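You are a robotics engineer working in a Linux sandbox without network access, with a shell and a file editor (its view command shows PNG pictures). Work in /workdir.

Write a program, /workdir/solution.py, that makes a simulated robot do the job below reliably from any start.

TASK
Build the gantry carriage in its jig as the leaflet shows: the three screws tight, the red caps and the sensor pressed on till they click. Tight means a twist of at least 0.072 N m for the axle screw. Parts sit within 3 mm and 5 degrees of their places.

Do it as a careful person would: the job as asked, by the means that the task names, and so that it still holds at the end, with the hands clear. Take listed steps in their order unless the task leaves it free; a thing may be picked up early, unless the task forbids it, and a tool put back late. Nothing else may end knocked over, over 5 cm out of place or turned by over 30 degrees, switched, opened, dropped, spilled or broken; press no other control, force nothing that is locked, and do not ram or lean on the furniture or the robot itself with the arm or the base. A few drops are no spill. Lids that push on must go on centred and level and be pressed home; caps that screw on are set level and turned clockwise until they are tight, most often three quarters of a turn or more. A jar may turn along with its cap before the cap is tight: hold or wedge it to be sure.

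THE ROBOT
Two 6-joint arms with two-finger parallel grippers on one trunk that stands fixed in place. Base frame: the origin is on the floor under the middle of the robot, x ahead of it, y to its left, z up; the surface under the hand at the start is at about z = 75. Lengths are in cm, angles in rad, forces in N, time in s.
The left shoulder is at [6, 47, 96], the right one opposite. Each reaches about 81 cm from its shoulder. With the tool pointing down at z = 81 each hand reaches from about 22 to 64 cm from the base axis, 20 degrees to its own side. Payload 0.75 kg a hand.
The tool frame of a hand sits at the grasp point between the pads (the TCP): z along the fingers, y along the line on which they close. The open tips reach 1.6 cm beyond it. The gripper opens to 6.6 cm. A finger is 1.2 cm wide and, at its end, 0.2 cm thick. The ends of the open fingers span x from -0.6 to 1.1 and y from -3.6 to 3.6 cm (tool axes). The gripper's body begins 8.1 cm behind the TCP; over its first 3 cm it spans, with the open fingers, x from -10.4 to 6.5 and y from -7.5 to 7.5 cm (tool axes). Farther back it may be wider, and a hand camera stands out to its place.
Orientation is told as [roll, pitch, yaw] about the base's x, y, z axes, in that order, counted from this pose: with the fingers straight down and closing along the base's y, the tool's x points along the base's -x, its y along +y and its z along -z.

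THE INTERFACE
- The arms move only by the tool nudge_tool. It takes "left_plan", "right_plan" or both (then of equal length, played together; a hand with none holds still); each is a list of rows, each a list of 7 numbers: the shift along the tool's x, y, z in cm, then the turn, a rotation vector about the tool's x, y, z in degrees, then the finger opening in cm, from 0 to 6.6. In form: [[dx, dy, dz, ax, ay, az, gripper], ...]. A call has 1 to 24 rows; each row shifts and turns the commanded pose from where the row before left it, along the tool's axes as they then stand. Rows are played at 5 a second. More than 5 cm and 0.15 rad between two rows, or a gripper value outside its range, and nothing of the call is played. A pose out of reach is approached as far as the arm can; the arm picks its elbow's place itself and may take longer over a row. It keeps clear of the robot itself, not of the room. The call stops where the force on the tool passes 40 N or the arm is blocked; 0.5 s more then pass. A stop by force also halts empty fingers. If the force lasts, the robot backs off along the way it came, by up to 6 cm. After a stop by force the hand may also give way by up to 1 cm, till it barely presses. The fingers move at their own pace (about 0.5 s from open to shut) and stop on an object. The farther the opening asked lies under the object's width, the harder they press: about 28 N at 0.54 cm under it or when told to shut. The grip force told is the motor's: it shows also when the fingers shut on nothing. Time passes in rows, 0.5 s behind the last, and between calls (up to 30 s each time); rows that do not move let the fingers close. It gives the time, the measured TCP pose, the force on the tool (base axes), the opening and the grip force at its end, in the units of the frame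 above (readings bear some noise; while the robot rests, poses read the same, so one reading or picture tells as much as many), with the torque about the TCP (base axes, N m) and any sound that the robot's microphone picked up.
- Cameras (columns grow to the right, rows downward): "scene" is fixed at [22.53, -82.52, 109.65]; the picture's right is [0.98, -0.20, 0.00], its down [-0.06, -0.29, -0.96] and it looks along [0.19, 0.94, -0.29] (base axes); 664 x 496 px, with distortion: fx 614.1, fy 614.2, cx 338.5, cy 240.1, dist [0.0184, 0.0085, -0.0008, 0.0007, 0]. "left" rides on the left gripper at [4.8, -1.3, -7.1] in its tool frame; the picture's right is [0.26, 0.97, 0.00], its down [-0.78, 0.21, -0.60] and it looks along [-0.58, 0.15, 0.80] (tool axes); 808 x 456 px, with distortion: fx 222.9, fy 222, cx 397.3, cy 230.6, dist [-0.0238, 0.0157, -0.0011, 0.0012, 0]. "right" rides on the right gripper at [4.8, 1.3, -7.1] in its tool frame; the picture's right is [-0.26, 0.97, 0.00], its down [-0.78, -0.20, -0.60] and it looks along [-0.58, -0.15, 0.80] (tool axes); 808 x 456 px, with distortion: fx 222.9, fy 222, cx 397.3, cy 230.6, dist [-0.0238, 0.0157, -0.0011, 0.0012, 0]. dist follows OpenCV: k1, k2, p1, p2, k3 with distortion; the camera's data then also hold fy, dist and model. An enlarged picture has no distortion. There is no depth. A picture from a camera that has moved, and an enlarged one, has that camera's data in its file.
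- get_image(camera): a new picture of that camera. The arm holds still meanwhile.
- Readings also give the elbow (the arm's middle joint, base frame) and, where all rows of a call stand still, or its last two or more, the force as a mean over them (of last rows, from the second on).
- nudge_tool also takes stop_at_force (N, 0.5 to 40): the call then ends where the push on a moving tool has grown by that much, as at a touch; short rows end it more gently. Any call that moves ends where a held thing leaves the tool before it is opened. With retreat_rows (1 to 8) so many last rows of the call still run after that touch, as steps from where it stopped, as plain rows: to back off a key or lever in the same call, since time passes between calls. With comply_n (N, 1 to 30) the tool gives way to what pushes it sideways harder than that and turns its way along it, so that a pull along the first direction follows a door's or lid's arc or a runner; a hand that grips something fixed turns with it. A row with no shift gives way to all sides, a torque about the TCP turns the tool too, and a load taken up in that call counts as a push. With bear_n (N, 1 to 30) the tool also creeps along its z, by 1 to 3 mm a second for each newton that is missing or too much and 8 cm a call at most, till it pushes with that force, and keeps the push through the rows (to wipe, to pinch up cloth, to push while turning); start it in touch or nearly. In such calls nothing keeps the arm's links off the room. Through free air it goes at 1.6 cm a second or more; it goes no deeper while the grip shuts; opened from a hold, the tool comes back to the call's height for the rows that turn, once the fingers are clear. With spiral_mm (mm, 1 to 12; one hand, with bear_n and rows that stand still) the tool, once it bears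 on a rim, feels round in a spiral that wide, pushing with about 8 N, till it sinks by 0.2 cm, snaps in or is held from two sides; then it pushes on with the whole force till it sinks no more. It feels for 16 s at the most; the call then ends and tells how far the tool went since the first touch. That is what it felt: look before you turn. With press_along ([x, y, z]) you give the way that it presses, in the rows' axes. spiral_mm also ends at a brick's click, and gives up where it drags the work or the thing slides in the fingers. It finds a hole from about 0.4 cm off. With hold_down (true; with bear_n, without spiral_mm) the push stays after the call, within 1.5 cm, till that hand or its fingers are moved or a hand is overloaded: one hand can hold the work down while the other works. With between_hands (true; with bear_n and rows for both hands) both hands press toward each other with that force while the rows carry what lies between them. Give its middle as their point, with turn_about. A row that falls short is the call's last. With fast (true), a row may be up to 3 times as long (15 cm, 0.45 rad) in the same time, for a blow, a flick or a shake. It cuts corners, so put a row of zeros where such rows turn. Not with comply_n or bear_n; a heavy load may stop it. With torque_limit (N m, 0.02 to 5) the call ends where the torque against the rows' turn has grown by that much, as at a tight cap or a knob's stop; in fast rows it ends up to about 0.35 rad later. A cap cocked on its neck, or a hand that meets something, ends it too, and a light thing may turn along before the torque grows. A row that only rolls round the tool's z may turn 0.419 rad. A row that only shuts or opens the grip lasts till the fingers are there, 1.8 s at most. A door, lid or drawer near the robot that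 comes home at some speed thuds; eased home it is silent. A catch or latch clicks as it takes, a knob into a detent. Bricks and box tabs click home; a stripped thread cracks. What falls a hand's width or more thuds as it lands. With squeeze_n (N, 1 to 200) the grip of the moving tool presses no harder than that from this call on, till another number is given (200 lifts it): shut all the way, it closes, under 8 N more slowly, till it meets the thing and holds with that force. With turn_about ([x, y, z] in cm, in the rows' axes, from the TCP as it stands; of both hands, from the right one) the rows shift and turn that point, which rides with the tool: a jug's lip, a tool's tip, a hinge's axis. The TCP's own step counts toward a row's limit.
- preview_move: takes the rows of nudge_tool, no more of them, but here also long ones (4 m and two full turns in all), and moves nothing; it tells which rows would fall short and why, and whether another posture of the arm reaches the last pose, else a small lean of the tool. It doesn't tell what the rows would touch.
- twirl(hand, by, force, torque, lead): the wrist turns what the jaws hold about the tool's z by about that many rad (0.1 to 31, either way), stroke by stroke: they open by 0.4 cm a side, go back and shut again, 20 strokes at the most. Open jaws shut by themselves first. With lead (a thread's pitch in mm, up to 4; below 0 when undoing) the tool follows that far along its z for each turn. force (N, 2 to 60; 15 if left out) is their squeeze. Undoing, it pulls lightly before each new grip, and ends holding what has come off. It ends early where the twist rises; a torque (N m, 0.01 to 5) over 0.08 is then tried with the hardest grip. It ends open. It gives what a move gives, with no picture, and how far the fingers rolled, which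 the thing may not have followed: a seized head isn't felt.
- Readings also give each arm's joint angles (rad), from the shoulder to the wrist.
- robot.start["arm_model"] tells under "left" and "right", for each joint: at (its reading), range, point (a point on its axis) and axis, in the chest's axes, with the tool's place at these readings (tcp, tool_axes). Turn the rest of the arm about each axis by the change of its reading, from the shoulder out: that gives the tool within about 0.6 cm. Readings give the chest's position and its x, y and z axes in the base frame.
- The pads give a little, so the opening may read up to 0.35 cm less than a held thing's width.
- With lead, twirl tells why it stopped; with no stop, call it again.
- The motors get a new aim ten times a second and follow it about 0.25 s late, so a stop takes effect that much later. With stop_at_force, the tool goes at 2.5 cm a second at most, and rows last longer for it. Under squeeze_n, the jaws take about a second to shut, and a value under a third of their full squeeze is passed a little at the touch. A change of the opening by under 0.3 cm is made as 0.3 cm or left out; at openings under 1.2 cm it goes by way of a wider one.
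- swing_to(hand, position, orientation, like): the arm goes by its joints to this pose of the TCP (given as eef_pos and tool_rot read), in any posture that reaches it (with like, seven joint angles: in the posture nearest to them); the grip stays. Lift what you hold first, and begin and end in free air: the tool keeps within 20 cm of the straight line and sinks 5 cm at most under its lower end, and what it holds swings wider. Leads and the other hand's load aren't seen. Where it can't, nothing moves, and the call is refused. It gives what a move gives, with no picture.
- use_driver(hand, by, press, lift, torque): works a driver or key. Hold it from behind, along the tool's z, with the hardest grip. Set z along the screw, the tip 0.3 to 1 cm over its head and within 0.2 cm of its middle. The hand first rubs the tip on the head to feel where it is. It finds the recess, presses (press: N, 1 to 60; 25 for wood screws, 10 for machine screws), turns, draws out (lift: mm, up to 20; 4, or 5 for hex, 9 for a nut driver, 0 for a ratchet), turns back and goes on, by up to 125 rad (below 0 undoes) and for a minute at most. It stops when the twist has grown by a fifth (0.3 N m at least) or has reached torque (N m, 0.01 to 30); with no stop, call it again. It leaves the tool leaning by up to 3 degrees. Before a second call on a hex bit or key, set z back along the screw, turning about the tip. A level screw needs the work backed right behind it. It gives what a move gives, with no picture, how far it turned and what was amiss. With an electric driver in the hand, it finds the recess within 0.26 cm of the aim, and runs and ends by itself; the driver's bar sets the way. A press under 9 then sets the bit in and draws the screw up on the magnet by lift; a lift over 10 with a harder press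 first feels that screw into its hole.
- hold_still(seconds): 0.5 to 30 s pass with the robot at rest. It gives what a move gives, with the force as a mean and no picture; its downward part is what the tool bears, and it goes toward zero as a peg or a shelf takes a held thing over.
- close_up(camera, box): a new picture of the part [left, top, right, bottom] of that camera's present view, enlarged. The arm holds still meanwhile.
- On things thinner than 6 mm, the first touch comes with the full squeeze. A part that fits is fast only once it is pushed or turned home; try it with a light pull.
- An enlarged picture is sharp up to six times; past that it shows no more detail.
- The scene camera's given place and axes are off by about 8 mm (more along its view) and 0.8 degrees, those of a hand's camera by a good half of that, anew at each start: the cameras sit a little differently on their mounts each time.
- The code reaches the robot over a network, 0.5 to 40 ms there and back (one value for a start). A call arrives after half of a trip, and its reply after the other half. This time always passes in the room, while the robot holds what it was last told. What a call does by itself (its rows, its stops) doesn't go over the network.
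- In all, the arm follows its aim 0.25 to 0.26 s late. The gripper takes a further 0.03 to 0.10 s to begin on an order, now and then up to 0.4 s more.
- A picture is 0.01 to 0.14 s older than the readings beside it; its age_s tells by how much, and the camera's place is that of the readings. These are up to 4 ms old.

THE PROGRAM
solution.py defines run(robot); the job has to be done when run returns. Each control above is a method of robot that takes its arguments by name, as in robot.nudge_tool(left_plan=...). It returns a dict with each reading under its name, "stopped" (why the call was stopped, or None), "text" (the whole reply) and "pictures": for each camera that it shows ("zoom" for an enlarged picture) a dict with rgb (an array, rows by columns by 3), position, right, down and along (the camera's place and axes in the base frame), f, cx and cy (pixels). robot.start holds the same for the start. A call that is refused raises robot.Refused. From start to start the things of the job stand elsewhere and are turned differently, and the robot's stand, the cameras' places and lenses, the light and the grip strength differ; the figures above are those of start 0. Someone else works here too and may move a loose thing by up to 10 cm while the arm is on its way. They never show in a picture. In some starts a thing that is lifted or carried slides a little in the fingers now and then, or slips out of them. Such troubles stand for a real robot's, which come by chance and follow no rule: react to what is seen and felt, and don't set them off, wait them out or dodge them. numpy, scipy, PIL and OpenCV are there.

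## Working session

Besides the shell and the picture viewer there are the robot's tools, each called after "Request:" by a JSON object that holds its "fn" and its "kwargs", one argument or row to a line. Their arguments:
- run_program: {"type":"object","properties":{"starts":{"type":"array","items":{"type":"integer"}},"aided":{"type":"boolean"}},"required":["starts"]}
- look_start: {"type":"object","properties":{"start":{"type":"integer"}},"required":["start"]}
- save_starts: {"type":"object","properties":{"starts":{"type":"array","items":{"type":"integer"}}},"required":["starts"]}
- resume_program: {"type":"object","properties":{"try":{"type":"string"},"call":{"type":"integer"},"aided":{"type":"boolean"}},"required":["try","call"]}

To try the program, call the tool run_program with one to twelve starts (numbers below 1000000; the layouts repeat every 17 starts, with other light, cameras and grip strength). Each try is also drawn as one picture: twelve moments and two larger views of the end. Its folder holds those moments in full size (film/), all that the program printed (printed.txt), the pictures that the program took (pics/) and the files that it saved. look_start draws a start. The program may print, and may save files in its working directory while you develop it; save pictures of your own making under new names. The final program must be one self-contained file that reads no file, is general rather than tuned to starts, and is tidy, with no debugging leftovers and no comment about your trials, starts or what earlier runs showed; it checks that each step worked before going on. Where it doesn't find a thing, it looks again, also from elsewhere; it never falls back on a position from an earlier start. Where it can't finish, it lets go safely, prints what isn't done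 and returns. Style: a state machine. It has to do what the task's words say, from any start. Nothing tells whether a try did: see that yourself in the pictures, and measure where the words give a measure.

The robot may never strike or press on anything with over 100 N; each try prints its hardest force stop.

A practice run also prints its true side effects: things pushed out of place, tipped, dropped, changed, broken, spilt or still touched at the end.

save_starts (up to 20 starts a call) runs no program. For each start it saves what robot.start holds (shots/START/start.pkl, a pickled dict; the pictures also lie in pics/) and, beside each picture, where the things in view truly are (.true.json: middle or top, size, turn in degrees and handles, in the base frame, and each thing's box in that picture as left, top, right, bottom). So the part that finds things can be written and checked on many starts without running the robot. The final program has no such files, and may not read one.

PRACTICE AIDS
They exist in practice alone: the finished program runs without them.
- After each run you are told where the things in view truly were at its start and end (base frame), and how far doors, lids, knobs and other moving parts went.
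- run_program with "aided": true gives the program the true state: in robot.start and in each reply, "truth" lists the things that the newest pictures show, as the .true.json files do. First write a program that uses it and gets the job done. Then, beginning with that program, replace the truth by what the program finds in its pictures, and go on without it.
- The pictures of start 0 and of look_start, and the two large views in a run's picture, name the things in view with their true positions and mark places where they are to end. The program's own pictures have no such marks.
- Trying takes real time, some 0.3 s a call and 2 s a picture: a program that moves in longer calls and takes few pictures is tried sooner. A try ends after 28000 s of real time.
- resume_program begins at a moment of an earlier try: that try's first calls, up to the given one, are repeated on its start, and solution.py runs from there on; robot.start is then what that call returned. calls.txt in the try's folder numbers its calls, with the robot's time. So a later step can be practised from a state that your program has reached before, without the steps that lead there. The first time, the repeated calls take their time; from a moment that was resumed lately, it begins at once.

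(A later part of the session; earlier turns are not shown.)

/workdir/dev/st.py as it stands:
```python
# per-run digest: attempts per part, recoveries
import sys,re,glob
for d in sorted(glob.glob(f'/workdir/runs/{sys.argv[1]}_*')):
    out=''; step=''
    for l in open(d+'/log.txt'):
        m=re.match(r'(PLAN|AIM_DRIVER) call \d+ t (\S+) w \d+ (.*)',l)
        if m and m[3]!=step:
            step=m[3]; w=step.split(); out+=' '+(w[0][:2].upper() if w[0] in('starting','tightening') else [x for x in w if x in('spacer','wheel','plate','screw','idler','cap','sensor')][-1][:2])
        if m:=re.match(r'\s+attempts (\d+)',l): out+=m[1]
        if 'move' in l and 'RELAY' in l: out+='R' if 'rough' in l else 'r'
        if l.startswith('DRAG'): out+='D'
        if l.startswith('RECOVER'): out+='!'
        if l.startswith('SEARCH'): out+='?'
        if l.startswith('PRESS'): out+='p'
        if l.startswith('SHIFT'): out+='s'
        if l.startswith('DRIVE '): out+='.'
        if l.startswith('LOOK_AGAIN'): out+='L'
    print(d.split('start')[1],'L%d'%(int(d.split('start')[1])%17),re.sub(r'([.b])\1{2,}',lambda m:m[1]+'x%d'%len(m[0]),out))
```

Request:
{"fn": "run_program", "kwargs": {
  "starts": [184,195,237,208,190,213,197,201,187,188,192,194]
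}}

```text
start 184: the program ran to its end; ended at 1082 s after 912 calls; force stops 0; side effects: none; picture: runs/064_start184/film.png
truly, at the start (base frame, cm): round spacer middle [31.7, -13.9, 75.5], turned 30.0 degrees; round spacer middle [48.6, -1.1, 75.5], turned -112.0 degrees; hexagon spacer middle [46.3, 18.2, 75.5], turned 47.0 degrees; round spacer middle [50.3, 19.2, 75.5], turned 103.0 degrees; round spacer middle [54.3, 10.5, 75.5], turned 167.0 degrees; hexagon spacer middle [22.7, 1.2, 75.5], turned 2.0 degrees; guide wheel middle [28.5, 5.9, 75.5], turned -80.0 degrees; guide wheel middle [39.8, 26.0, 75.5], turned -176.0 degrees; guide wheel middle [29.5, 34.2, 75.5], turned 67.0 degrees; tool plate middle [28.8, 21.3, 76.6], turned -101.0 degrees; belt idler middle [52.7, 5.5, 75.7], turned 11.0 degrees; belt idler middle [37.1, -19.5, 75.7], turned -152.0 degrees; axle screw middle [56.9, -1.6, 75.3], turned 74.0 degrees; axle screw middle [49.1, -9.0, 75.3], turned 126.0 degrees; axle screw middle [31.3, -25.8, 75.3], turned 101.0 degrees; idler cap middle [21.3, -32.1, 75.5], turned 138.0 degrees
truly, at the end (base frame, cm): round spacer middle [43.1, -3.4, 76.9], turned -91.0 degrees; hexagon spacer middle [35.9, 0.8, 76.9], turned -29.0 degrees; round spacer middle [43.1, 5.0, 76.9], turned -88.0 degrees; round spacer middle [43.1, 5.0, 79.0], turned -113.0 degrees; guide wheel middle [43.1, -3.4, 77.9], turned 131.0 degrees; guide wheel middle [35.9, 0.8, 77.9], turned -104.0 degrees; guide wheel middle [43.1, 5.0, 77.9], turned 160.0 degrees; tool plate middle [39.5, 0.8, 81.0], turned -90.0 degrees; belt idler middle [37.5, 4.6, 81.1], turned -7.0 degrees; belt idler middle [37.5, -3.0, 81.1], turned 87.0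 degrees; axle screw middle [43.1, -3.4, 79.8], turned 152.0 degrees; axle screw middle [35.9, 0.8, 79.8], turned 46.0 degrees; axle screw middle [43.1, 5.0, 79.8], turned 86.0 degrees; idler cap middle [37.5, -3.0, 82.4], turned -46.0 degrees; idler cap middle [37.5, 4.6, 82.4], turned 138.0 degrees; home sensor middle [43.3, 0.8, 81.3], turned 91.0 degrees
left 0 DONE calls 912 cpu 78 wall 1629 recov 0 | way [[36.0, -2.0, 89.0], [29.0, -45.0, 103.0], [29.0, -45.0, 103.0]] 3.5

start 195: the program ran to its end; ended at 1007 s after 876 calls; force stops 0; side effects: none; picture: runs/064_start195/film.png
truly, at the start (base frame, cm): round spacer middle [29.4, -11.7, 75.5], turned 11.0 degrees; round spacer middle [43.1, 35.2, 75.5], turned -116.0 degrees; hexagon spacer middle [35.4, 6.4, 75.5], turned 164.0 degrees; round spacer middle [60.3, -3.8, 75.5], turned -175.0 degrees; round spacer middle [64.5, -14.8, 75.5], turned -86.0 degrees; hexagon spacer middle [59.3, -10.9, 75.5], turned -143.0 degrees; guide wheel middle [44.8, 9.9, 75.5], turned -140.0 degrees; guide wheel middle [52.5, 18.8, 75.5], turned -91.0 degrees; guide wheel middle [54.9, 5.8, 75.5], turned 24.0 degrees; tool plate middle [38.1, 24.1, 76.6], turned 167.0 degrees; belt idler middle [38.8, -31.6, 75.7], turned -49.0 degrees; belt idler middle [43.0, -20.0, 75.7], turned -130.0 degrees; axle screw middle [30.3, 8.3, 75.3], turned 179.0 degrees; axle screw middle [30.0, 2.6, 75.3], turned 171.0 degrees; axle screw middle [37.4, -16.7, 75.3], turned -161.0 degrees; idler cap middle [57.3, -14.8, 75.5], turned 92.0 degrees
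truly, at the end (base frame, cm): round spacer middle [48.1, 0.0, 76.9], turned 157.0 degrees; round spacer middle [48.1, 0.0, 79.0], turned 8.0 degrees; hexagon spacer middle [40.9, -4.2, 76.9], turned 150.0 degrees; guide wheel middle [48.1, 0.0, 77.9], turned -51.0 degrees; guide wheel middle [48.1, -8.4, 77.9], turned 171.0 degrees; guide wheel middle [40.9, -4.2, 77.9], turned -10.0 degrees; tool plate middle [44.5, -4.2, 81.0], turned -90.0 degrees; belt idler middle [42.6, -0.3, 81.1], turned -127.0 degrees; belt idler middle [42.5, -7.9, 81.1], turned 128.0 degrees; axle screw middle [48.1, 0.0, 79.8], turned 3.0 degrees; axle screw middle [48.1, -8.4, 79.8], turned 153.0 degrees; axle screw middle [40.9, -4.2, 79.8], turned 15.0 degrees; idler cap middle [42.5, -8.0, 82.4], turned 124.0 degrees; idler cap middle [42.5, -0.4, 82.4], turned 158.0 degrees; home sensor middle [48.3, -4.2, 81.3], turned 90.0 degrees; cross screwdriver middle [56.5, -33.3, 85.1], turned -90.0 degrees
left 0 DONE calls 876 cpu 71 wall 1532 recov 0 | way [[43.0, -9.0, 91.0], [29.0, -45.0, 103.0], [29.0, -45.0, 103.0]] 3.5

start 237: the program ran to its end; ended at 1047 s after 893 calls; force stops 0; side effects: none; picture: runs/064_start237/film.png
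truly, at the start (base frame, cm): round spacer middle [47.5, 34.3, 75.5], turned -3.0 degrees; round spacer middle [41.5, 32.1, 75.5], turned -117.0 degrees; hexagon spacer middle [57.6, 23.7, 75.5], turned -85.0 degrees; round spacer middle [55.5, 32.9, 75.5], turned 65.0 degrees; round spacer middle [30.5, 36.2, 75.5], turned 46.0 degrees; hexagon spacer middle [53.2, 20.9, 75.5], turned -128.0 degrees; guide wheel middle [28.9, 13.8, 75.5], turned -173.0 degrees; guide wheel middle [57.5, 4.5, 75.5], turned -122.0 degrees; guide wheel middle [46.7, 18.4, 75.5], turned -160.0 degrees; tool plate middle [30.7, 24.7, 76.6], turned -91.0 degrees; belt idler middle [29.0, -31.0, 75.7], turned -83.0 degrees; belt idler middle [26.4, 3.2, 75.7], turned -70.0 degrees; axle screw middle [29.9, -10.5, 75.3], turned -41.0 degrees; axle screw middle [31.8, -18.2, 75.3], turned 83.0 degrees; axle screw middle [62.8, -3.7, 75.3], turned 88.0 degrees; idler cap middle [41.3, -26.8, 75.5], turned -132.0 degrees
truly, at the end (base frame, cm): round spacer middle [48.1, 10.0, 76.9], turned -164.0 degrees; round spacer middle [48.1, 1.6, 76.9], turned 56.0 degrees; round spacer middle [48.1, 10.0, 79.0], turned 155.0 degrees; hexagon spacer middle [40.9, 5.8, 76.9], turned 90.0 degrees; guide wheel middle [48.1, 10.0, 77.9], turned 85.0 degrees; guide wheel middle [40.9, 5.8, 77.9], turned -47.0 degrees; guide wheel middle [48.1, 1.6, 77.9], turned -42.0 degrees; tool plate middle [44.5, 5.8, 81.0], turned -90.0 degrees; belt idler middle [42.5, 2.0, 81.1], turned 140.0 degrees; belt idler middle [42.5, 9.6, 81.1], turned 81.0 degrees; axle screw middle [40.9, 5.8, 79.8], turned 19.0 degrees; axle screw middle [48.1, 10.0, 79.8], turned -125.0 degrees; axle screw middle [48.1,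 1.6, 79.8], turned 30.0 degrees; idler cap middle [42.5, 9.6, 82.4], turned 55.0 degrees; idler cap middle [42.5, 2.0, 82.4], turned -68.0 degrees; home sensor middle [48.3, 5.8, 81.3], turned 90.0 degrees
left 0 DONE calls 893 cpu 91 wall 1539 recov 1 | way [[43.0, 1.0, 90.0], [29.0, -45.0, 103.0], [29.0, -45.0, 103.0]] 3.5

start 208: the program ran to its end; ended at 1071 s after 950 calls; force stops 1, the hardest at 44 N; side effects: none; picture: runs/064_start208/film.png
truly, at the start (base frame, cm): round spacer middle [56.0, 21.5, 75.5], turned 178.0 degrees; round spacer middle [58.3, 42.3, 75.5], turned -107.0 degrees; hexagon spacer middle [44.5, 22.1, 75.5], turned -97.0 degrees; round spacer middle [44.5, -6.2, 75.5], turned 132.0 degrees; round spacer middle [57.3, -3.7, 75.5], turned 3.0 degrees; hexagon spacer middle [60.5, 15.5, 75.5], turned 151.0 degrees; guide wheel middle [48.6, 36.4, 75.5], turned 68.0 degrees; guide wheel middle [58.5, 8.8, 75.5], turned -23.0 degrees; guide wheel middle [35.8, 42.3, 75.5], turned 124.0 degrees; tool plate middle [32.4, 27.2, 76.6], turned -111.0 degrees; belt idler middle [31.7, 13.0, 75.7], turned -14.0 degrees; belt idler middle [28.4, -4.6, 75.7], turned -25.0 degrees; axle screw middle [53.8, -6.3, 75.3], turned -5.0 degrees; axle screw middle [43.3, -24.9, 75.3], turned 144.0 degrees; axle screw middle [45.2, -5.0, 75.4], turned -166.0 degrees; idler cap middle [57.6, 1.0, 75.5], turned 9.0 degrees
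truly, at the end (base frame, cm): round spacer middle [48.1, 1.6, 76.9], turned 67.0 degrees; hexagon spacer middle [40.9, 5.9, 76.9], turned 150.0 degrees; hexagon spacer middle [40.9, 5.9, 79.0], turned 151.0 degrees; guide wheel middle [40.9, 5.8, 77.9], turned -102.0 degrees; guide wheel middle [48.0, 1.6, 77.9], turned -117.0 degrees; tool plate middle [44.5, 5.8, 81.0], turned -90.0 degrees; belt idler middle [42.5, 9.7, 81.1], turned 122.0 degrees; belt idler middle [42.4, 2.1, 81.1], turned -15.0 degrees; axle screw middle [40.9, 5.8, 79.8], turned 81.0 degrees; axle screw middle [48.1, 10.0, 79.8], turned 107.0 degrees; axle screw middle [48.1, 1.6, 79.8], turned 158.0 degrees; idler cap middle [42.5, 9.7, 82.4], turned -36.0 degrees; idler cap middle [42.4, 2.1, 82.4], turned 31.0 degrees; home sensor middle [48.3, 5.8, 81.3], turned 89.0 degrees; cross screwdriver middle [56.5, -23.3, 85.1], turned -90.0 degrees; electric cross screwdriver middle [56.2, -14.9, 90.9], turned -90.0 degrees
left 0 DONE calls 950 cpu 85 wall 1612 recov 1 | way [[42.0, 2.0, 89.0], [29.0, -45.0, 103.0], [29.0, -45.0, 103.0]] 3.5

start 190: the program ran to its end; ended at 1493 s after 1229 calls; force stops 0; side effects: none; picture: runs/064_start190/film.png
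truly, at the start (base frame, cm): round spacer middle [41.9, -12.4, 75.5], turned -148.0 degrees; round spacer middle [50.8, 17.1, 75.5], turned 27.0 degrees; hexagon spacer middle [63.4, 15.4, 75.5], turned -120.0 degrees; round spacer middle [55.9, -5.3, 75.5], turned -27.0 degrees; round spacer middle [36.8, 34.9, 75.5], turned -85.0 degrees; hexagon spacer middle [61.6, 26.4, 75.5], turned 136.0 degrees; guide wheel middle [61.3, -7.4, 75.5], turned -99.0 degrees; guide wheel middle [60.2, 34.3, 75.5], turned 3.0 degrees; guide wheel middle [60.3, 10.2, 75.5], turned 166.0 degrees; tool plate middle [40.2, 25.1, 76.6], turned -176.0 degrees; belt idler middle [35.2, -27.6, 75.7], turned 113.0 degrees; belt idler middle [60.7, 2.8, 75.7], turned -113.0 degrees; axle screw middle [31.1, 8.4, 75.3], turned -103.0 degrees; axle screw middle [37.1, -13.0, 75.3], turned -38.0 degrees; axle screw middle [42.2, -17.0, 75.3], turned 132.0 degrees; idler cap middle [51.0, -10.2, 75.5], turned 49.0 degrees
truly, at the end (base frame, cm): round spacer middle [48.1, 1.6, 76.9], turned 113.0 degrees; round spacer middle [48.1, 1.6, 79.0], turned 75.0 degrees; hexagon spacer middle [40.9, 5.8, 76.9], turned 150.0 degrees; guide wheel middle [48.1, 1.6, 77.9], turned 154.0 degrees; guide wheel middle [48.1, 10.0, 77.9], turned -29.0 degrees; guide wheel middle [40.9, 5.8, 77.9], turned 48.0 degrees; tool plate middle [44.5, 5.8, 81.0], turned -90.0 degrees; belt idler middle [42.5, 2.0, 81.1], turned -24.0 degrees; belt idler middle [42.5, 9.7, 81.1], turned -146.0 degrees; axle screw middle [48.1, 10.0, 79.8], turned -85.0 degrees; axle screw middle [48.1, 1.6, 79.8], turned 124.0 degrees; axle screw middle [40.9, 5.8, 79.8], turned 58.0 degrees; idler cap middle [42.5, 2.0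, 82.4], turned 34.0 degrees; idler cap middle [42.5, 9.6, 82.4], turned 57.0 degrees; home sensor middle [48.3, 5.8, 81.3], turned 90.0 degrees; cross screwdriver middle [56.5, -23.3, 85.1], turned -90.0 degrees
left 0 DONE calls 1229 cpu 148 wall 1906 recov 1 | way [[42.0, 1.0, 89.0], [29.0, -45.0, 103.0], [29.0, -45.0, 103.0]] 3.5

start 213: the program ran to its end; ended at 1114 s after 948 calls; force stops 0; side effects: none; picture: runs/064_start213/film.png
truly, at the start (base frame, cm): round spacer middle [27.1, -9.5, 75.5], turned 35.0 degrees; round spacer middle [43.2, 15.3, 75.5], turned 42.0 degrees; hexagon spacer middle [55.1, -5.0, 75.5], turned 140.0 degrees; round spacer middle [55.9, -13.0, 75.5], turned 166.0 degrees; round spacer middle [54.8, 4.0, 75.5], turned -94.0 degrees; hexagon spacer middle [50.9, -16.2, 75.5], turned 3.0 degrees; guide wheel middle [45.7, 5.2, 75.5], turned 12.0 degrees; guide wheel middle [29.1, 2.0, 75.5], turned 137.0 degrees; guide wheel middle [50.2, 19.9, 75.5], turned -154.0 degrees; tool plate middle [30.9, 15.0, 76.6], turned 49.0 degrees; belt idler middle [33.9, -47.1, 75.7], turned -85.0 degrees; belt idler middle [32.4, -28.5, 75.7], turned -35.0 degrees; axle screw middle [50.5, -10.0, 75.3], turned -4.0 degrees; axle screw middle [39.7, -25.6, 75.3], turned -15.0 degrees; axle screw middle [48.1, -2.6, 75.3], turned -39.0 degrees; idler cap middle [28.8, -39.5, 75.5], turned 125.0 degrees
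truly, at the end (base frame, cm): round spacer middle [43.0, -13.4, 76.9], turned -63.0 degrees; hexagon spacer middle [35.9, -9.2, 76.9], turned -30.0 degrees; guide wheel middle [43.0, -13.4, 77.9], turned -123.0 degrees; guide wheel middle [35.9, -9.2, 77.9], turned 92.0 degrees; tool plate middle [39.5, -9.2, 81.0], turned -90.0 degrees; belt idler middle [37.5, -5.4, 81.1], turned -133.0 degrees; belt idler middle [37.5, -13.0, 81.1], turned -20.0 degrees; axle screw middle [35.9, -9.2, 79.8], turned 20.0 degrees; axle screw middle [43.1, -5.0, 79.8], turned -173.0 degrees; axle screw middle [43.1, -13.4, 79.8], turned 6.0 degrees; idler cap middle [37.5, -5.4, 82.4], turned -74.0 degrees; idler cap middle [37.5, -13.0, 82.4], turned 60.0 degrees; home sensor middle [43.3, -9.2, 81.3], turned 90.0 degrees; cross screwdriver middle [51.5, -38.3, 85.1], turned -90.0 degrees; electric cross screwdriver middle [51.4, -30.0, 90.9], turned -90.0 degrees; way bar (green end pushed in: it drives in; red: o middle [50.9, -30.0, 85.8], slid to 0.5 (shut -0.5, open 0.5)
truly, parts that move: way bar (green end pushed in: it drives in; red: o slides from -5 (shut) to 5 (open) mm: 5 at the start, 5 to 5 on the way, 5 at the end
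left 0 DONE calls 948 cpu 92 wall 1577 recov 1 | way [[38.0, -11.0, 89.0], [29.0, -45.0, 103.0], [29.0, -45.0, 103.0]] 3.5

start 197: the program ran to its end; ended at 1030 s after 905 calls; force stops 0; side effects: none; picture: runs/064_start197/film.png
truly, at the start (base frame, cm): round spacer middle [30.5, -19.4, 75.5], turned -173.0 degrees; round spacer middle [46.3, -21.0, 75.5], turned 128.0 degrees; hexagon spacer middle [53.6, -2.8, 75.5], turned -168.0 degrees; round spacer middle [23.5, -12.6, 75.5], turned -91.0 degrees; round spacer middle [28.0, -9.8, 75.5], turned -39.0 degrees; hexagon spacer middle [27.3, 25.7, 75.5], turned 47.0 degrees; guide wheel middle [41.2, 2.1, 75.5], turned -31.0 degrees; guide wheel middle [51.1, 4.7, 75.5], turned 80.0 degrees; guide wheel middle [41.5, 17.6, 75.5], turned -72.0 degrees; tool plate middle [29.6, 9.9, 76.6], turned -99.0 degrees; belt idler middle [25.1, -19.6, 75.7], turned 82.0 degrees; axle screw middle [32.1, -9.8, 75.7], turned -164.0 degrees; axle screw middle [56.2, -10.6, 75.3], turned 131.0 degrees; axle screw middle [41.3, -41.4, 75.3], turned -37.0 degrees; idler cap middle [37.3, -30.8, 75.5], turned -15.0 degrees; idler cap middle [52.7, -18.0, 75.5], turned 117.0 degrees
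truly, at the end (base frame, cm): hexagon spacer middle [35.9, -9.2, 79.0], turned -90.0 degrees; round spacer middle [43.1, -13.4, 79.0], turned -22.0 degrees; round spacer middle [43.1, -13.4, 76.9], turned -104.0 degrees; hexagon spacer middle [35.9, -9.2, 76.9], turned -150.0 degrees; guide wheel middle [43.1, -5.0, 77.9], turned -1.0 degrees; guide wheel middle [43.1, -13.4, 77.9], turned -47.0 degrees; guide wheel middle [35.9, -9.2, 77.9], turned 75.0 degrees; tool plate middle [39.5, -9.2, 81.0], turned -90.0 degrees; belt idler middle [37.5, -13.0, 81.1], turned 84.0 degrees; belt idler middle [37.5, -5.4, 81.1], turned 20.0 degrees; axle screw middle [35.9, -9.2, 79.8], turned 13.0 degrees; axle screw middle [43.1, -5.0, 79.8], turned -177.0 degrees; axle screw middle [43.1, -13.4, 79.8], turned 127.0 degrees; idler cap middle [37.5, -5.4, 82.4], turned -68.0 degrees; idler cap middle [37.5, -13.0, 82.4], turned -1.0 degrees; home sensor middle [43.3, -9.2, 81.3], turned 90.0 degrees
left 0 DONE calls 905 cpu 82 wall 1526 recov 0 | way [[38.0, -13.0, 89.0], [29.0, -45.0, 103.0], [29.0, -45.0, 103.0]] 3.5

start 201: the program ran to its end; ended at 997 s after 850 calls; force stops 0; side effects: none; picture: runs/064_start201/film.png
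truly, at the start (base frame, cm): round spacer middle [31.7, -13.9, 75.5], turned 30.0 degrees; round spacer middle [48.6, -1.1, 75.5], turned -112.0 degrees; hexagon spacer middle [46.3, 18.2, 75.5], turned 47.0 degrees; round spacer middle [50.3, 19.2, 75.5], turned 103.0 degrees; round spacer middle [54.3, 10.5, 75.5], turned 167.0 degrees; hexagon spacer middle [22.7, 1.2, 75.5], turned 2.0 degrees; guide wheel middle [28.5, 5.9, 75.5], turned -80.0 degrees; guide wheel middle [39.8, 26.0, 75.5], turned -176.0 degrees; guide wheel middle [29.5, 34.2, 75.5], turned 67.0 degrees; tool plate middle [28.8, 21.3, 76.6], turned -101.0 degrees; belt idler middle [52.7, 5.5, 75.7], turned 11.0 degrees; belt idler middle [37.1, -19.5, 75.7], turned -152.0 degrees; axle screw middle [56.9, -1.6, 75.3], turned 74.0 degrees; axle screw middle [49.1, -9.0, 75.3], turned 126.0 degrees; axle screw middle [31.3, -25.8, 75.3], turned 101.0 degrees; idler cap middle [21.3, -32.1, 75.5], turned 138.0 degrees
truly, at the end (base frame, cm): round spacer middle [43.1, -3.4, 76.9], turned -102.0 degrees; hexagon spacer middle [35.9, 0.8, 76.9], turned -31.0 degrees; round spacer middle [43.1, 4.9, 76.9], turned -116.0 degrees; round spacer middle [43.1, 4.9, 79.0], turned 138.0 degrees; guide wheel middle [43.1, -3.4, 77.9], turned 133.0 degrees; guide wheel middle [35.8, 0.8, 77.9], turned -100.0 degrees; guide wheel middle [43.1, 4.9, 77.9], turned 154.0 degrees; tool plate middle [39.5, 0.8, 81.0], turned -90.0 degrees; belt idler middle [37.5, 4.6, 81.1], turned -6.0 degrees; belt idler middle [37.5, -3.0, 81.1], turned 80.0 degrees; axle screw middle [43.1, -3.4, 79.8], turned 155.0 degrees; axle screw middle [35.9, 0.8, 79.8], turned 55.0 degrees; axle screw middle [43.1, 5.0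, 79.8], turned 74.0 degrees; idler cap middle [37.5, -3.0, 82.4], turned -46.0 degrees; idler cap middle [37.5, 4.6, 82.4], turned 132.0 degrees; home sensor middle [43.3, 0.8, 81.3], turned 90.0 degrees
left 0 DONE calls 850 cpu 82 wall 1503 recov 0 | way [[37.0, -3.0, 89.0], [29.0, -45.0, 103.0], [29.0, -45.0, 103.0]] 3.5

start 187: the program ran to its end; ended at 1054 s after 875 calls; force stops 0; side effects: none; picture: runs/064_start187/film.png
truly, at the start (base frame, cm): round spacer middle [55.0, -5.9, 75.5], turned -25.0 degrees; round spacer middle [23.6, 1.4, 75.5], turned 62.0 degrees; hexagon spacer middle [45.6, 23.0, 75.5], turned 127.0 degrees; round spacer middle [52.0, 10.8, 75.5], turned 9.0 degrees; round spacer middle [37.6, 21.7, 75.5], turned -128.0 degrees; hexagon spacer middle [37.7, 13.6, 75.5], turned -111.0 degrees; guide wheel middle [56.5, -0.2, 75.5], turned 72.0 degrees; guide wheel middle [54.6, 32.6, 75.5], turned 161.0 degrees; guide wheel middle [34.5, 42.1, 75.5], turned 52.0 degrees; tool plate middle [28.4, 22.1, 76.6], turned -91.0 degrees; belt idler middle [32.5, -26.4, 75.7], turned -123.0 degrees; belt idler middle [36.9, -11.9, 75.7], turned 161.0 degrees; axle screw middle [49.8, -12.3, 75.3], turned -17.0 degrees; axle screw middle [31.9, -10.8, 75.3], turned 104.0 degrees; axle screw middle [27.5, -23.9, 75.3], turned -41.0 degrees; idler cap middle [46.5, 16.9, 75.5], turned 5.0 degrees
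truly, at the end (base frame, cm): round spacer middle [43.2, 5.0, 76.9], turned -1.0 degrees; hexagon spacer middle [36.0, 0.8, 76.9], turned 150.0 degrees; guide wheel middle [35.9, 0.8, 77.9], turned 12.0 degrees; guide wheel middle [43.1, -3.4, 77.9], turned -114.0 degrees; guide wheel middle [43.1, 5.0, 77.9], turned -110.0 degrees; tool plate middle [39.6, 0.8, 81.0], turned -90.0 degrees; belt idler middle [37.6, 4.7, 81.1], turned 114.0 degrees; belt idler middle [37.6, -2.9, 81.1], turned -4.0 degrees; axle screw middle [43.1, -3.4, 79.8], turned 158.0 degrees; axle screw middle [43.1, 5.0, 79.8], turned -53.0 degrees; axle screw middle [35.9, 0.8, 79.8], turned 20.0 degrees; idler cap middle [37.6, 4.7, 82.4], turned 180.0 degrees; idler cap middle [37.5, -2.9, 82.4], turned -62.0 degrees; home sensor middle [43.4, 0.8, 81.3], turned 91.0 degrees; cross screwdriver middle [51.5, -28.3, 85.1], turned -90.0 degrees; electric cross screwdriver shaft middle [51.5, -20.0, 80.5], turned to -6915.0 degrees (shut 0.0, open 360.0)
truly, parts that move: electric cross screwdriver shaft turns from 0 (shut) to 360 (open) degrees: -6915 at the start, -6915 to -6915 on the way, -6915 at the end
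left 0 DONE calls 875 cpu 86 wall 1526 recov 0 | way [[37.0, -3.0, 90.0], [29.0, -45.0, 103.0], [29.0, -45.0, 103.0]] 3.5

start 188: the program ran to its end; ended at 967 s after 860 calls; force stops 0; side effects: none; picture: runs/064_start188/film.png
truly, at the start (base frame, cm): round spacer middle [56.6, -11.3, 75.5], turned -157.0 degrees; round spacer middle [48.6, 5.7, 75.5], turned -23.0 degrees; hexagon spacer middle [26.3, 7.6, 75.5], turned -156.0 degrees; round spacer middle [44.8, 8.4, 75.5], turned -116.0 degrees; round spacer middle [57.2, 21.8, 75.5], turned 110.0 degrees; hexagon spacer middle [23.3, 32.0, 75.5], turned 80.0 degrees; guide wheel middle [43.5, 17.9, 75.5], turned 2.0 degrees; guide wheel middle [47.1, 33.9, 75.5], turned 137.0 degrees; guide wheel middle [46.7, 26.5, 75.5], turned 69.0 degrees; tool plate middle [28.1, 19.3, 76.6], turned 100.0 degrees; belt idler middle [50.4, -6.6, 75.7], turned 178.0 degrees; belt idler middle [36.7, -23.1, 75.7], turned 5.0 degrees; axle screw middle [24.9, -8.2, 75.3], turned 51.0 degrees; axle screw middle [35.2, -27.6, 75.3], turned -51.0 degrees; axle screw middle [22.2, -25.2, 75.3], turned -165.0 degrees; idler cap middle [32.5, -31.6, 75.5], turned -165.0 degrees
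truly, at the end (base frame, cm): round spacer middle [43.0, -8.4, 76.9], turned -28.0 degrees; guide wheel middle [35.9, -4.2, 77.9], turned -175.0 degrees; guide wheel middle [43.0, -8.4, 77.9], turned -125.0 degrees; tool plate middle [39.5, -4.2, 81.0], turned -91.0 degrees; belt idler middle [37.4, -8.0, 81.1], turned -104.0 degrees; belt idler middle [37.6, -0.4, 81.1], turned -97.0 degrees; axle screw middle [43.1, -8.5, 79.8], turned 151.0 degrees; axle screw middle [43.1, -0.1, 79.8], turned 150.0 degrees; axle screw middle [35.9, -4.2, 79.8], turned -84.0 degrees; idler cap middle [37.5, -0.4, 82.4], turned -13.0 degrees; idler cap middle [37.5, -8.0, 82.4], turned 6.0 degrees; home sensor middle [43.3, -4.3, 81.3], turned 89.0 degrees; cross screwdriver middle [51.5, -33.3, 85.1], turned -90.0 degrees; electric cross screwdriver middle [51.4, -24.9, 90.9], turned -90.0 degrees; way bar (green end pushed in: it drives in; red: o middle [50.9, -24.9, 85.8], slid to 0.5 (shut -0.5, open 0.5); electric cross screwdriver shaft middle [51.5, -24.9, 80.5], turned to -7016.1 degrees (shut 0.0, open 360.0)
truly, parts that move: way bar (green end pushed in: it drives in; red: o slides from -5 (shut) to 5 (open) mm: 5 at the start, 5 to 5 on the way, 5 at the end; electric cross screwdriver shaft turns from 0 (shut) to 360 (open) degrees: -7016.1 at the start, -7016.1 to -7016.1 on the way, -7016.1 at the end
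left 0 DONE calls 860 cpu 78 wall 1470 recov 0 | way [[38.0, -8.0, 90.0], [29.0, -45.0, 103.0], [29.0, -45.0, 103.0]] 3.5

start 192: the program ran to its end; ended at 1096 s after 973 calls; force stops 0; side effects: none; picture: runs/064_start192/film.png
truly, at the start (base frame, cm): round spacer middle [54.5, 9.9, 75.5], turned -172.0 degrees; round spacer middle [38.7, 24.0, 75.5], turned 127.0 degrees; hexagon spacer middle [54.7, 28.6, 75.5], turned -93.0 degrees; round spacer middle [33.0, 23.4, 75.5], turned 75.0 degrees; round spacer middle [45.5, 48.4, 75.5], turned 26.0 degrees; hexagon spacer middle [60.6, 11.1, 75.5], turned -15.0 degrees; guide wheel middle [54.6, 22.1, 75.5], turned 176.0 degrees; guide wheel middle [54.6, 41.7, 75.5], turned 96.0 degrees; guide wheel middle [61.6, 46.2, 75.5], turned -10.0 degrees; tool plate middle [43.2, 33.9, 76.6], turned 22.0 degrees; belt idler middle [37.3, -0.9, 75.7], turned 73.0 degrees; belt idler middle [42.3, -2.9, 75.7], turned 56.0 degrees; axle screw middle [38.8, -23.8, 75.3], turned 98.0 degrees; axle screw middle [34.2, -17.0, 75.3], turned 122.0 degrees; axle screw middle [32.0, 13.7, 75.3], turned 82.0 degrees; idler cap middle [27.2, 7.5, 75.5], turned -118.0 degrees
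truly, at the end (base frame, cm): round spacer middle [48.0, 6.6, 79.0], turned 160.0 degrees; round spacer middle [48.0, 6.6, 76.9], turned -111.0 degrees; hexagon spacer middle [40.9, 10.8, 76.9], turned -89.0 degrees; guide wheel middle [48.0, 6.6, 77.9], turned -170.0 degrees; guide wheel middle [40.8, 10.8, 77.9], turned 165.0 degrees; tool plate middle [44.5, 10.9, 81.0], turned -90.0 degrees; belt idler middle [42.5, 14.7, 81.1], turned -170.0 degrees; belt idler middle [42.4, 7.0, 81.1], turned -121.0 degrees; axle screw middle [48.1, 6.6, 79.8], turned -155.0 degrees; axle screw middle [40.9, 10.8, 79.8], turned 77.0 degrees; axle screw middle [48.1, 15.0, 79.8], turned -67.0 degrees; idler cap middle [42.5, 7.1, 82.4], turned 113.0 degrees; idler cap middle [42.5, 14.7, 82.4], turned -115.0 degrees; home sensor middle [48.3, 10.8, 81.3], turned 90.0 degrees; cross screwdriver middle [56.5, -18.3, 85.1], turned -90.0 degrees
left 0 DONE calls 973 cpu 82 wall 1641 recov 1 | way [[29.0, -45.0, 106.0], [29.0, -45.0, 103.0], [29.0, -45.0, 103.0]] 3.5

start 194: the program ran to its end; ended at 967 s after 817 calls; force stops 0; side effects: none; picture: runs/064_start194/film.png
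truly, at the start (base frame, cm): round spacer middle [27.1, 2.2, 75.5], turned 119.0 degrees; round spacer middle [56.4, 29.0, 75.5], turned -1.0 degrees; hexagon spacer middle [52.9, 12.9, 75.5], turned -88.0 degrees; round spacer middle [56.9, 33.7, 75.5], turned -107.0 degrees; round spacer middle [48.8, 34.8, 75.5], turned -19.0 degrees; hexagon spacer middle [48.2, -4.6, 75.5], turned 109.0 degrees; guide wheel middle [52.4, 23.4, 75.5], turned 45.0 degrees; guide wheel middle [55.8, -8.0, 75.5], turned -102.0 degrees; guide wheel middle [39.8, 35.2, 75.5], turned 111.0 degrees; tool plate middle [35.1, 22.2, 76.6], turned -98.0 degrees; belt idler middle [28.1, 10.6, 75.7], turned 122.0 degrees; belt idler middle [50.1, -10.5, 75.7], turned 78.0 degrees; axle screw middle [57.2, 7.6, 75.3], turned -50.0 degrees; axle screw middle [28.8, -11.0, 75.3], turned -27.0 degrees; axle screw middle [40.6, -32.4, 75.3], turned 95.0 degrees; idler cap middle [23.5, 3.5, 75.5], turned 110.0 degrees
truly, at the end (base frame, cm): round spacer middle [43.1, -3.4, 76.9], turned 61.0 degrees; hexagon spacer middle [35.9, 0.8, 76.9], turned 29.0 degrees; guide wheel middle [43.1, -3.4, 77.9], turned -97.0 degrees; guide wheel middle [35.9, 0.8, 77.9], turned -112.0 degrees; tool plate middle [39.5, 0.8, 81.0], turned -91.0 degrees; belt idler middle [37.5, 4.6, 81.1], turned -87.0 degrees; belt idler middle [37.5, -3.0, 81.1], turned -144.0 degrees; axle screw middle [43.1, 5.0, 79.8], turned -97.0 degrees; axle screw middle [35.9, 0.8, 79.8], turned 18.0 degrees; axle screw middle [43.1, -3.4, 79.8], turned 161.0 degrees; idler cap middle [37.5, 4.6, 82.4], turned -52.0 degrees; idler cap middle [37.5, -3.0, 82.4], turned 128.0 degrees; home sensor middle [43.3, 0.8, 81.3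], turned -90.0 degrees; cross screwdriver middle [51.5, -28.3, 85.1], turned -90.0 degrees; electric cross screwdriver middle [51.3, -19.9, 90.9], turned -90.0 degrees; way bar (green end pushed in: it drives in; red: o middle [50.9, -19.9, 85.8], slid to 0.5 (shut -0.5, open 0.5)
truly, parts that move: way bar (green end pushed in: it drives in; red: o slides from -5 (shut) to 5 (open) mm: 5 at the start, 5 to 5 on the way, 5 at the end
left 0 DONE calls 817 cpu 69 wall 1415 recov 0 | way [[37.0, -3.0, 90.0], [29.0, -45.0, 103.0], [29.0, -45.0, 103.0]] 3.5
```

```bash
cd /workdir/dev; python3 st.py 064; for s in 208 237 213 192 190; do echo "== $s"; grep -a -v "pic #\|identify" ../runs/064_start$s/log.txt | grep -a -B14 -A6 "^RECOVER" | cut -c1-190; done
```

```text
184 L14 R sp2 sp1 sp1 wh1 wh1 wh1 sp1 sp1 sp4 pl sc1 sc1 scr1 TI. TI. TI. id1 id1 ser1p ca2 ca1
187 L0  sp1 sp1 sp1 wh1 wh1 wh1 sp1 sp1 sp1 pl scr1 sc1 scr1 TI. TI. TI. id1 id1 serr1 ca1 ca1
188 L1  sp1 sp2 sp1 wh1 wh1 wh1 sp1 sp2 sp1 pl sc1 scr1 scr1 TI. TI. TI. id1 id1 ser1 ca1 ca1
190 L3 D??DDRR sp1 sp1 sp1 wh1 wh1 wh1 sp1 sp!1 sp1 pl sc1 sc1 scr1 TI. TI. TI. id1 id2 serr1 ca2 ca2
192 L5  sp1 sp1 sp1 wh1 wh1 wh1 sp1 sp2 sp1 pl sc1 sc1 sc1 TI. TI. TI. id1 id!?1 serr1 ca1 ca1p
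194 L7  sp1 sp1 sp1 wh1 wh1 wh1 sp1 sp1 sp1 pl sc1 sc1 scr1 TI. TI. TI. id1 id1 ser1 ca1 ca1
195 L8  sp2 sp1 sp2 wh1 wh1 wh1 sp1 sp1 sp1 pls sc1 sc2 scr1 TI. TI. TI. id1 id1 ser1 ca1 ca1p
197 L10 R sp1 sp1 sp1 wh1 wh1 wh1 sp1 sp1p sp1 pl sc1 scr1 scr1 TI. TI. TI. id1 id1 ser5 ca1 ca1
201 L14 R sp1 sp1 sp1 wh1 wh1 wh1 sp1 sp1 sp1 pl sc1 sc1 scr1 TI. TI. TI. id1 id1 serr1 ca1 ca1
208 L4 R sp1 sp1 sp1 wh1 wh1 wh1 spr1 sp!1 sp1 pl sc1 sc1 scr1 TI. TI. TI. id1 id1 ser1 ca1 ca1
213 L9 R!RR sp1 sp1 sp1 wh1 wh1 wh1 sp1 sp1 sp1 pl sc1 scr1 scr1 TI. TI. TI. id1 id1 ser2 ca1 ca1
237 L16 R sp1 sp1 sp1 wh1 wh1 wh!1 sp1 sp1 sp1 pl scr1 sc1 sc1 TI. TI. TI. id1 id1 serr1 ca1 ca1
== 208
    unmoved 0.58
    support 0.91 [ 0.18 -0.33  0.35] [-0.5   0.23  0.16]
      step [ 11.76 -14.33  -6.38] [-1.65 -0.47 -4.01] None [-1.9 -1.7 13. ]
      step [ 4.74 -7.04 -5.16] [-0.36 -0.08 -0.69] None [-6.4 -6.   8.7]
      step [ 4.88 -7.21 -6.25] [-0.53  0.28 -0.78] None [-4.   0.3 16. ]
      wobble [  5.44  -8.53 -13.78] [-0.64  0.51 -1.34] [-17.2 -15.   31.6]
    held 0.93 [-0.02 -0.02  0.17] [0.09 0.67 0.04]
    unmoved 0.92
    support 0.86 [ 0.67 -0.42  0.36] [-0.4   0.4  -0.05]
      step [ 5.18 -7.15 -6.19] [-0.4   0.46 -0.73] None [-8.3 -8.8 14.4]
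      step [ 4.82 -6.81 -5.95] [-0.37  0.4  -0.51] None [-9.1 -8.9 18.5]
      step [ 4.6  -6.79 -5.08] [-0.16 -0.   -0.59] None [-7.9 -5.3 14.4]
      !! 446 stopped in row 12 (right hand): the force on the tool passed its limit []
upper round spacer on the rear right post: the right arm was stopped: stopped in row 12 (right hand): the force on the tool passed its limit at 44 N (the readings are from after the stop); t
RECOVER call 447 t 512.2 w 688 
SET_DOWN call 448 t 513.6 w 689 
      way [[47.0, 1.0, 82.0], [56.0, -3.0, 82.0], [56.0, -3.0, 80.0]] 3.5
      step [-2.37  3.7   0.73] [-0.23  0.19  0.2 ] 0 [-0.1 -0.4  2.4]
      step [-1.89  3.98  3.25] [0.11 0.3  0.35] 5 [ 0.6  0.6 10.2]
      step [-2.1   3.75 -2.42] [0.1  0.3  0.23] 5 [-11.8 -12.9  15.6]
NEXT_STEP call 456 t 522.7 w 698 
== 237
    inspected 0.79 [-0.15 -0.03 -0.02] [-0.03 -0.82  0.24] False
STEP_DONE call 312 t 370.2 w 468 
NEXT_STEP call 312 t 370.2 w 468 
PLAN call 312 t 370.2 w 468 guide wheel on the front post
    move left guide wheel FIT  2.9 [57.68  4.55 75.05] [41.08  5.92 77.45] tilts [30, 30]
APPROACH call 312 t 370.2 w 468 
      way [[53.0, 3.0, 82.0], [57.0, 5.0, 82.0], [57.0, 5.0, 80.0]] 3.5
    located 0.83 [1.4  0.05 1.61]
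      step [ 0.45 -0.3  -1.42] [0.32 0.23 0.21] None [-2.5  2.1  3. ]
PICK call 320 t 383.9 w 479 
      step [ 1.43 -1.02  2.25] [ 0.15 -0.12  0.2 ] None [-7.7  4.9  3.2]
      step [ 0.68 -0.81  0.72] [ 0.24 -0.05  0.19] 0 [-10.5   8.5   5.1]
    gripped 0.0 [-1.37 -0.51  0.08]
guide wheel on the front post: the guide wheel was not gripped
RECOVER call 323 t 386.2 w 481 
NEXT_STEP call 329 t 390.1 w 485 
PLAN call 329 t 390.1 w 485 guide wheel on the front post
    move right guide wheel FIT  9.9 [56.96 -0.73 75.05] [41.08  5.92 77.45] tilts [30, 30]
APPROACH call 329 t 390.1 w 486 
      way [[58.0, 5.0, 80.0], [29.0, 45.0, 103.0], [29.0, 45.0, 103.0]] 3.5
      way [[29.0, -38.0, 103.0], [49.0, -1.0, 85.0], [56.0, -1.0, 80.0]] 3.5
== 213
      way [[29.0, -45.0, 103.0], [39.0, -24.0, 80.0], [39.0, -24.0, 80.0]] 3.5
    edges 0.04 [ 1.93 -1.59 -3.56]
    edges 0.77 [-0.44  0.06 -0.19]
    located 0.92 [ 0.45 -1.09 -0.19]
      step [ 1.53 -1.29 -1.08] [-0.02  0.03  0.14] None [-0.6  0.8  3. ]
    edges 0.78 [-0.32 -0.08  0.13]
    located 0.95 [0.37 0.08 0.13]
PICK call 154 t 164.7 w 205 
      step [ 0.82 -3.26 -5.51] [-0.15  0.3   0.31] None [-9.5 -3.  16.1]
      step [ 0.8  -3.19 -5.53] [0.22 0.24 0.03] None [-10.7  -4.2  16.1]
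      step [ 0.71 -3.25 -5.54] [0.34 0.29 0.06] None [-12.4  -4.   18.3]
      step [ 0.88 -3.03 -2.49] [-0.02  0.34 -0.42] 5 [-4.   3.2 16.3]
    felt 1.05 [  0.88  -3.03 -10.54]
laying the parts ready: the fingertips are held up above the mat
RECOVER call 158 t 168.1 w 208 
    edges 0.14 [ 1.1  -0.07 -4.22]
NEXT_STEP call 164 t 171.9 w 213 
CLEAR call 164 t 171.9 w 213 
    move right axle screw RELAY rough 4.8 [48.28 -1.4  75.31] [ 28.12 -23.83  75.31] tilts [22, 22]
APPROACH call 164 t 171.9 w 219 
      way [[39.0, -17.0, 83.0], [43.0, -8.0, 85.0], [48.0, -3.0, 80.0]] 3.5
== 192
    edges 0.18 [-0.71 -0.71  0.28]
    edges 0.07 [ 0.93 -1.94 -3.92]
    edges 0.23 [ 1.92 -2.36 -2.58]
    edges 0.09 [ 1.32 -3.58 -4.14]
    located 0.98 [-0.26  0.39 -0.11]
      step [-0.46  1.1  -1.53] [ 0.09  0.25 -0.08] None [ 1.2 -1.8  2.9]
PICK call 671 t 749.5 w 1169 
      step [-0.34  0.64  1.  ] [-0.02  0.3  -0.12] None [-0.6  2.2  1.5]
      step [ 0.32 -0.81  1.96] [-0.42  0.09 -0.24] 0 [-0.7  1.8  2. ]
      step [ 0.41  0.37 -2.34] [-0.43 -0.28 -0.4 ] 0 [-4.4  6.6  0. ]
      step [ 1.59 -1.01  2.11] [-0.36 -0.15 -0.36] 0 [ 3.1 -5.4 -0.2]
      step [ 0.34 -1.57  0.72] [-0.74  0.08 -0.16] 0 [-3.3  5.3 -1.3]
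    gripped 0.0 [-0.39 -0.27 -1.58]
belt idler on the right pin: the belt idler was not gripped
RECOVER call 677 t 754.1 w 1172 
    edges 0.40 [-3.22  0.49  4.93]
NEXT_STEP call 683 t 757.7 w 1176 
PLAN call 683 t 757.7 w 1176 belt idler on the right pin
    move left belt idler FIT  1.7 [41.67 -2.55 74.94] [41.78  7.37 80.24] tilts [15, 15]
APPROACH call 683 t 757.7 w 1176 
      way [[41.0, -2.0, 81.0], [41.0, -2.0, 82.0], [41.0, -2.0, 80.0]] 3.5
== 190
    move right round spacer FIT  8.7 [55.75 -5.22 75.09] [48.03  1.72 78.59] tilts [35, 35]
APPROACH call 684 t 857.4 w 955 
      way [[48.0, 11.0, 83.0], [29.0, 45.0, 103.0], [29.0, 45.0, 103.0]] 3.5
      way [[29.0, -38.0, 103.0], [48.0, -5.0, 82.0], [55.0, -5.0, 80.0]] 3.5
    located 0.99 [1.52 1.01 0.21]
      step [ 0.71 -0.78  2.98] [-0.23 -0.38 -0.29] None [-8.4 -9.7  3.4]
PICK call 692 t 871.7 w 965 
      step [-0.44 -1.87 -0.03] [-0.16 -0.28 -0.21] None [ -9.7 -12.4   2.6]
      step [-1.84 -3.9  -5.12] [-0.8   0.19 -0.33] 0 [1.2 0.8 0.7]
      step [-1.09 -3.32 -3.12] [-0.43  0.26  0.09] 0 [ 2.2  2.5 -0.5]
      step [-0.79 -1.21 -1.69] [0.02 0.13 0.42] 0 [-2.4 -1.9  0.2]
      step [-3.13 -3.84 -9.11] [-0.83  0.21  0.2 ] 0 [-6.4 -6.2  1.8]
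    gripped 0.0 [-3.42 -5.24 -9.26]
upper round spacer on the rear right post: the round spacer was not gripped
RECOVER call 698 t 876.5 w 968 
NEXT_STEP call 703 t 880.2 w 971 
PLAN call 703 t 880.2 w 971 upper round spacer on the rear right post
    move right round spacer FIT  11.9 [55.9  -5.12 75.09] [48.03  1.72 78.59] tilts [35, 35]
APPROACH call 703 t 880.2 w 971 
      way [[56.0, -4.0, 82.0], [55.0, -5.0, 80.0], [55.0, -5.0, 80.0]] 3.5
    located 0.78 [ 1.34  3.45 -2.51]
```

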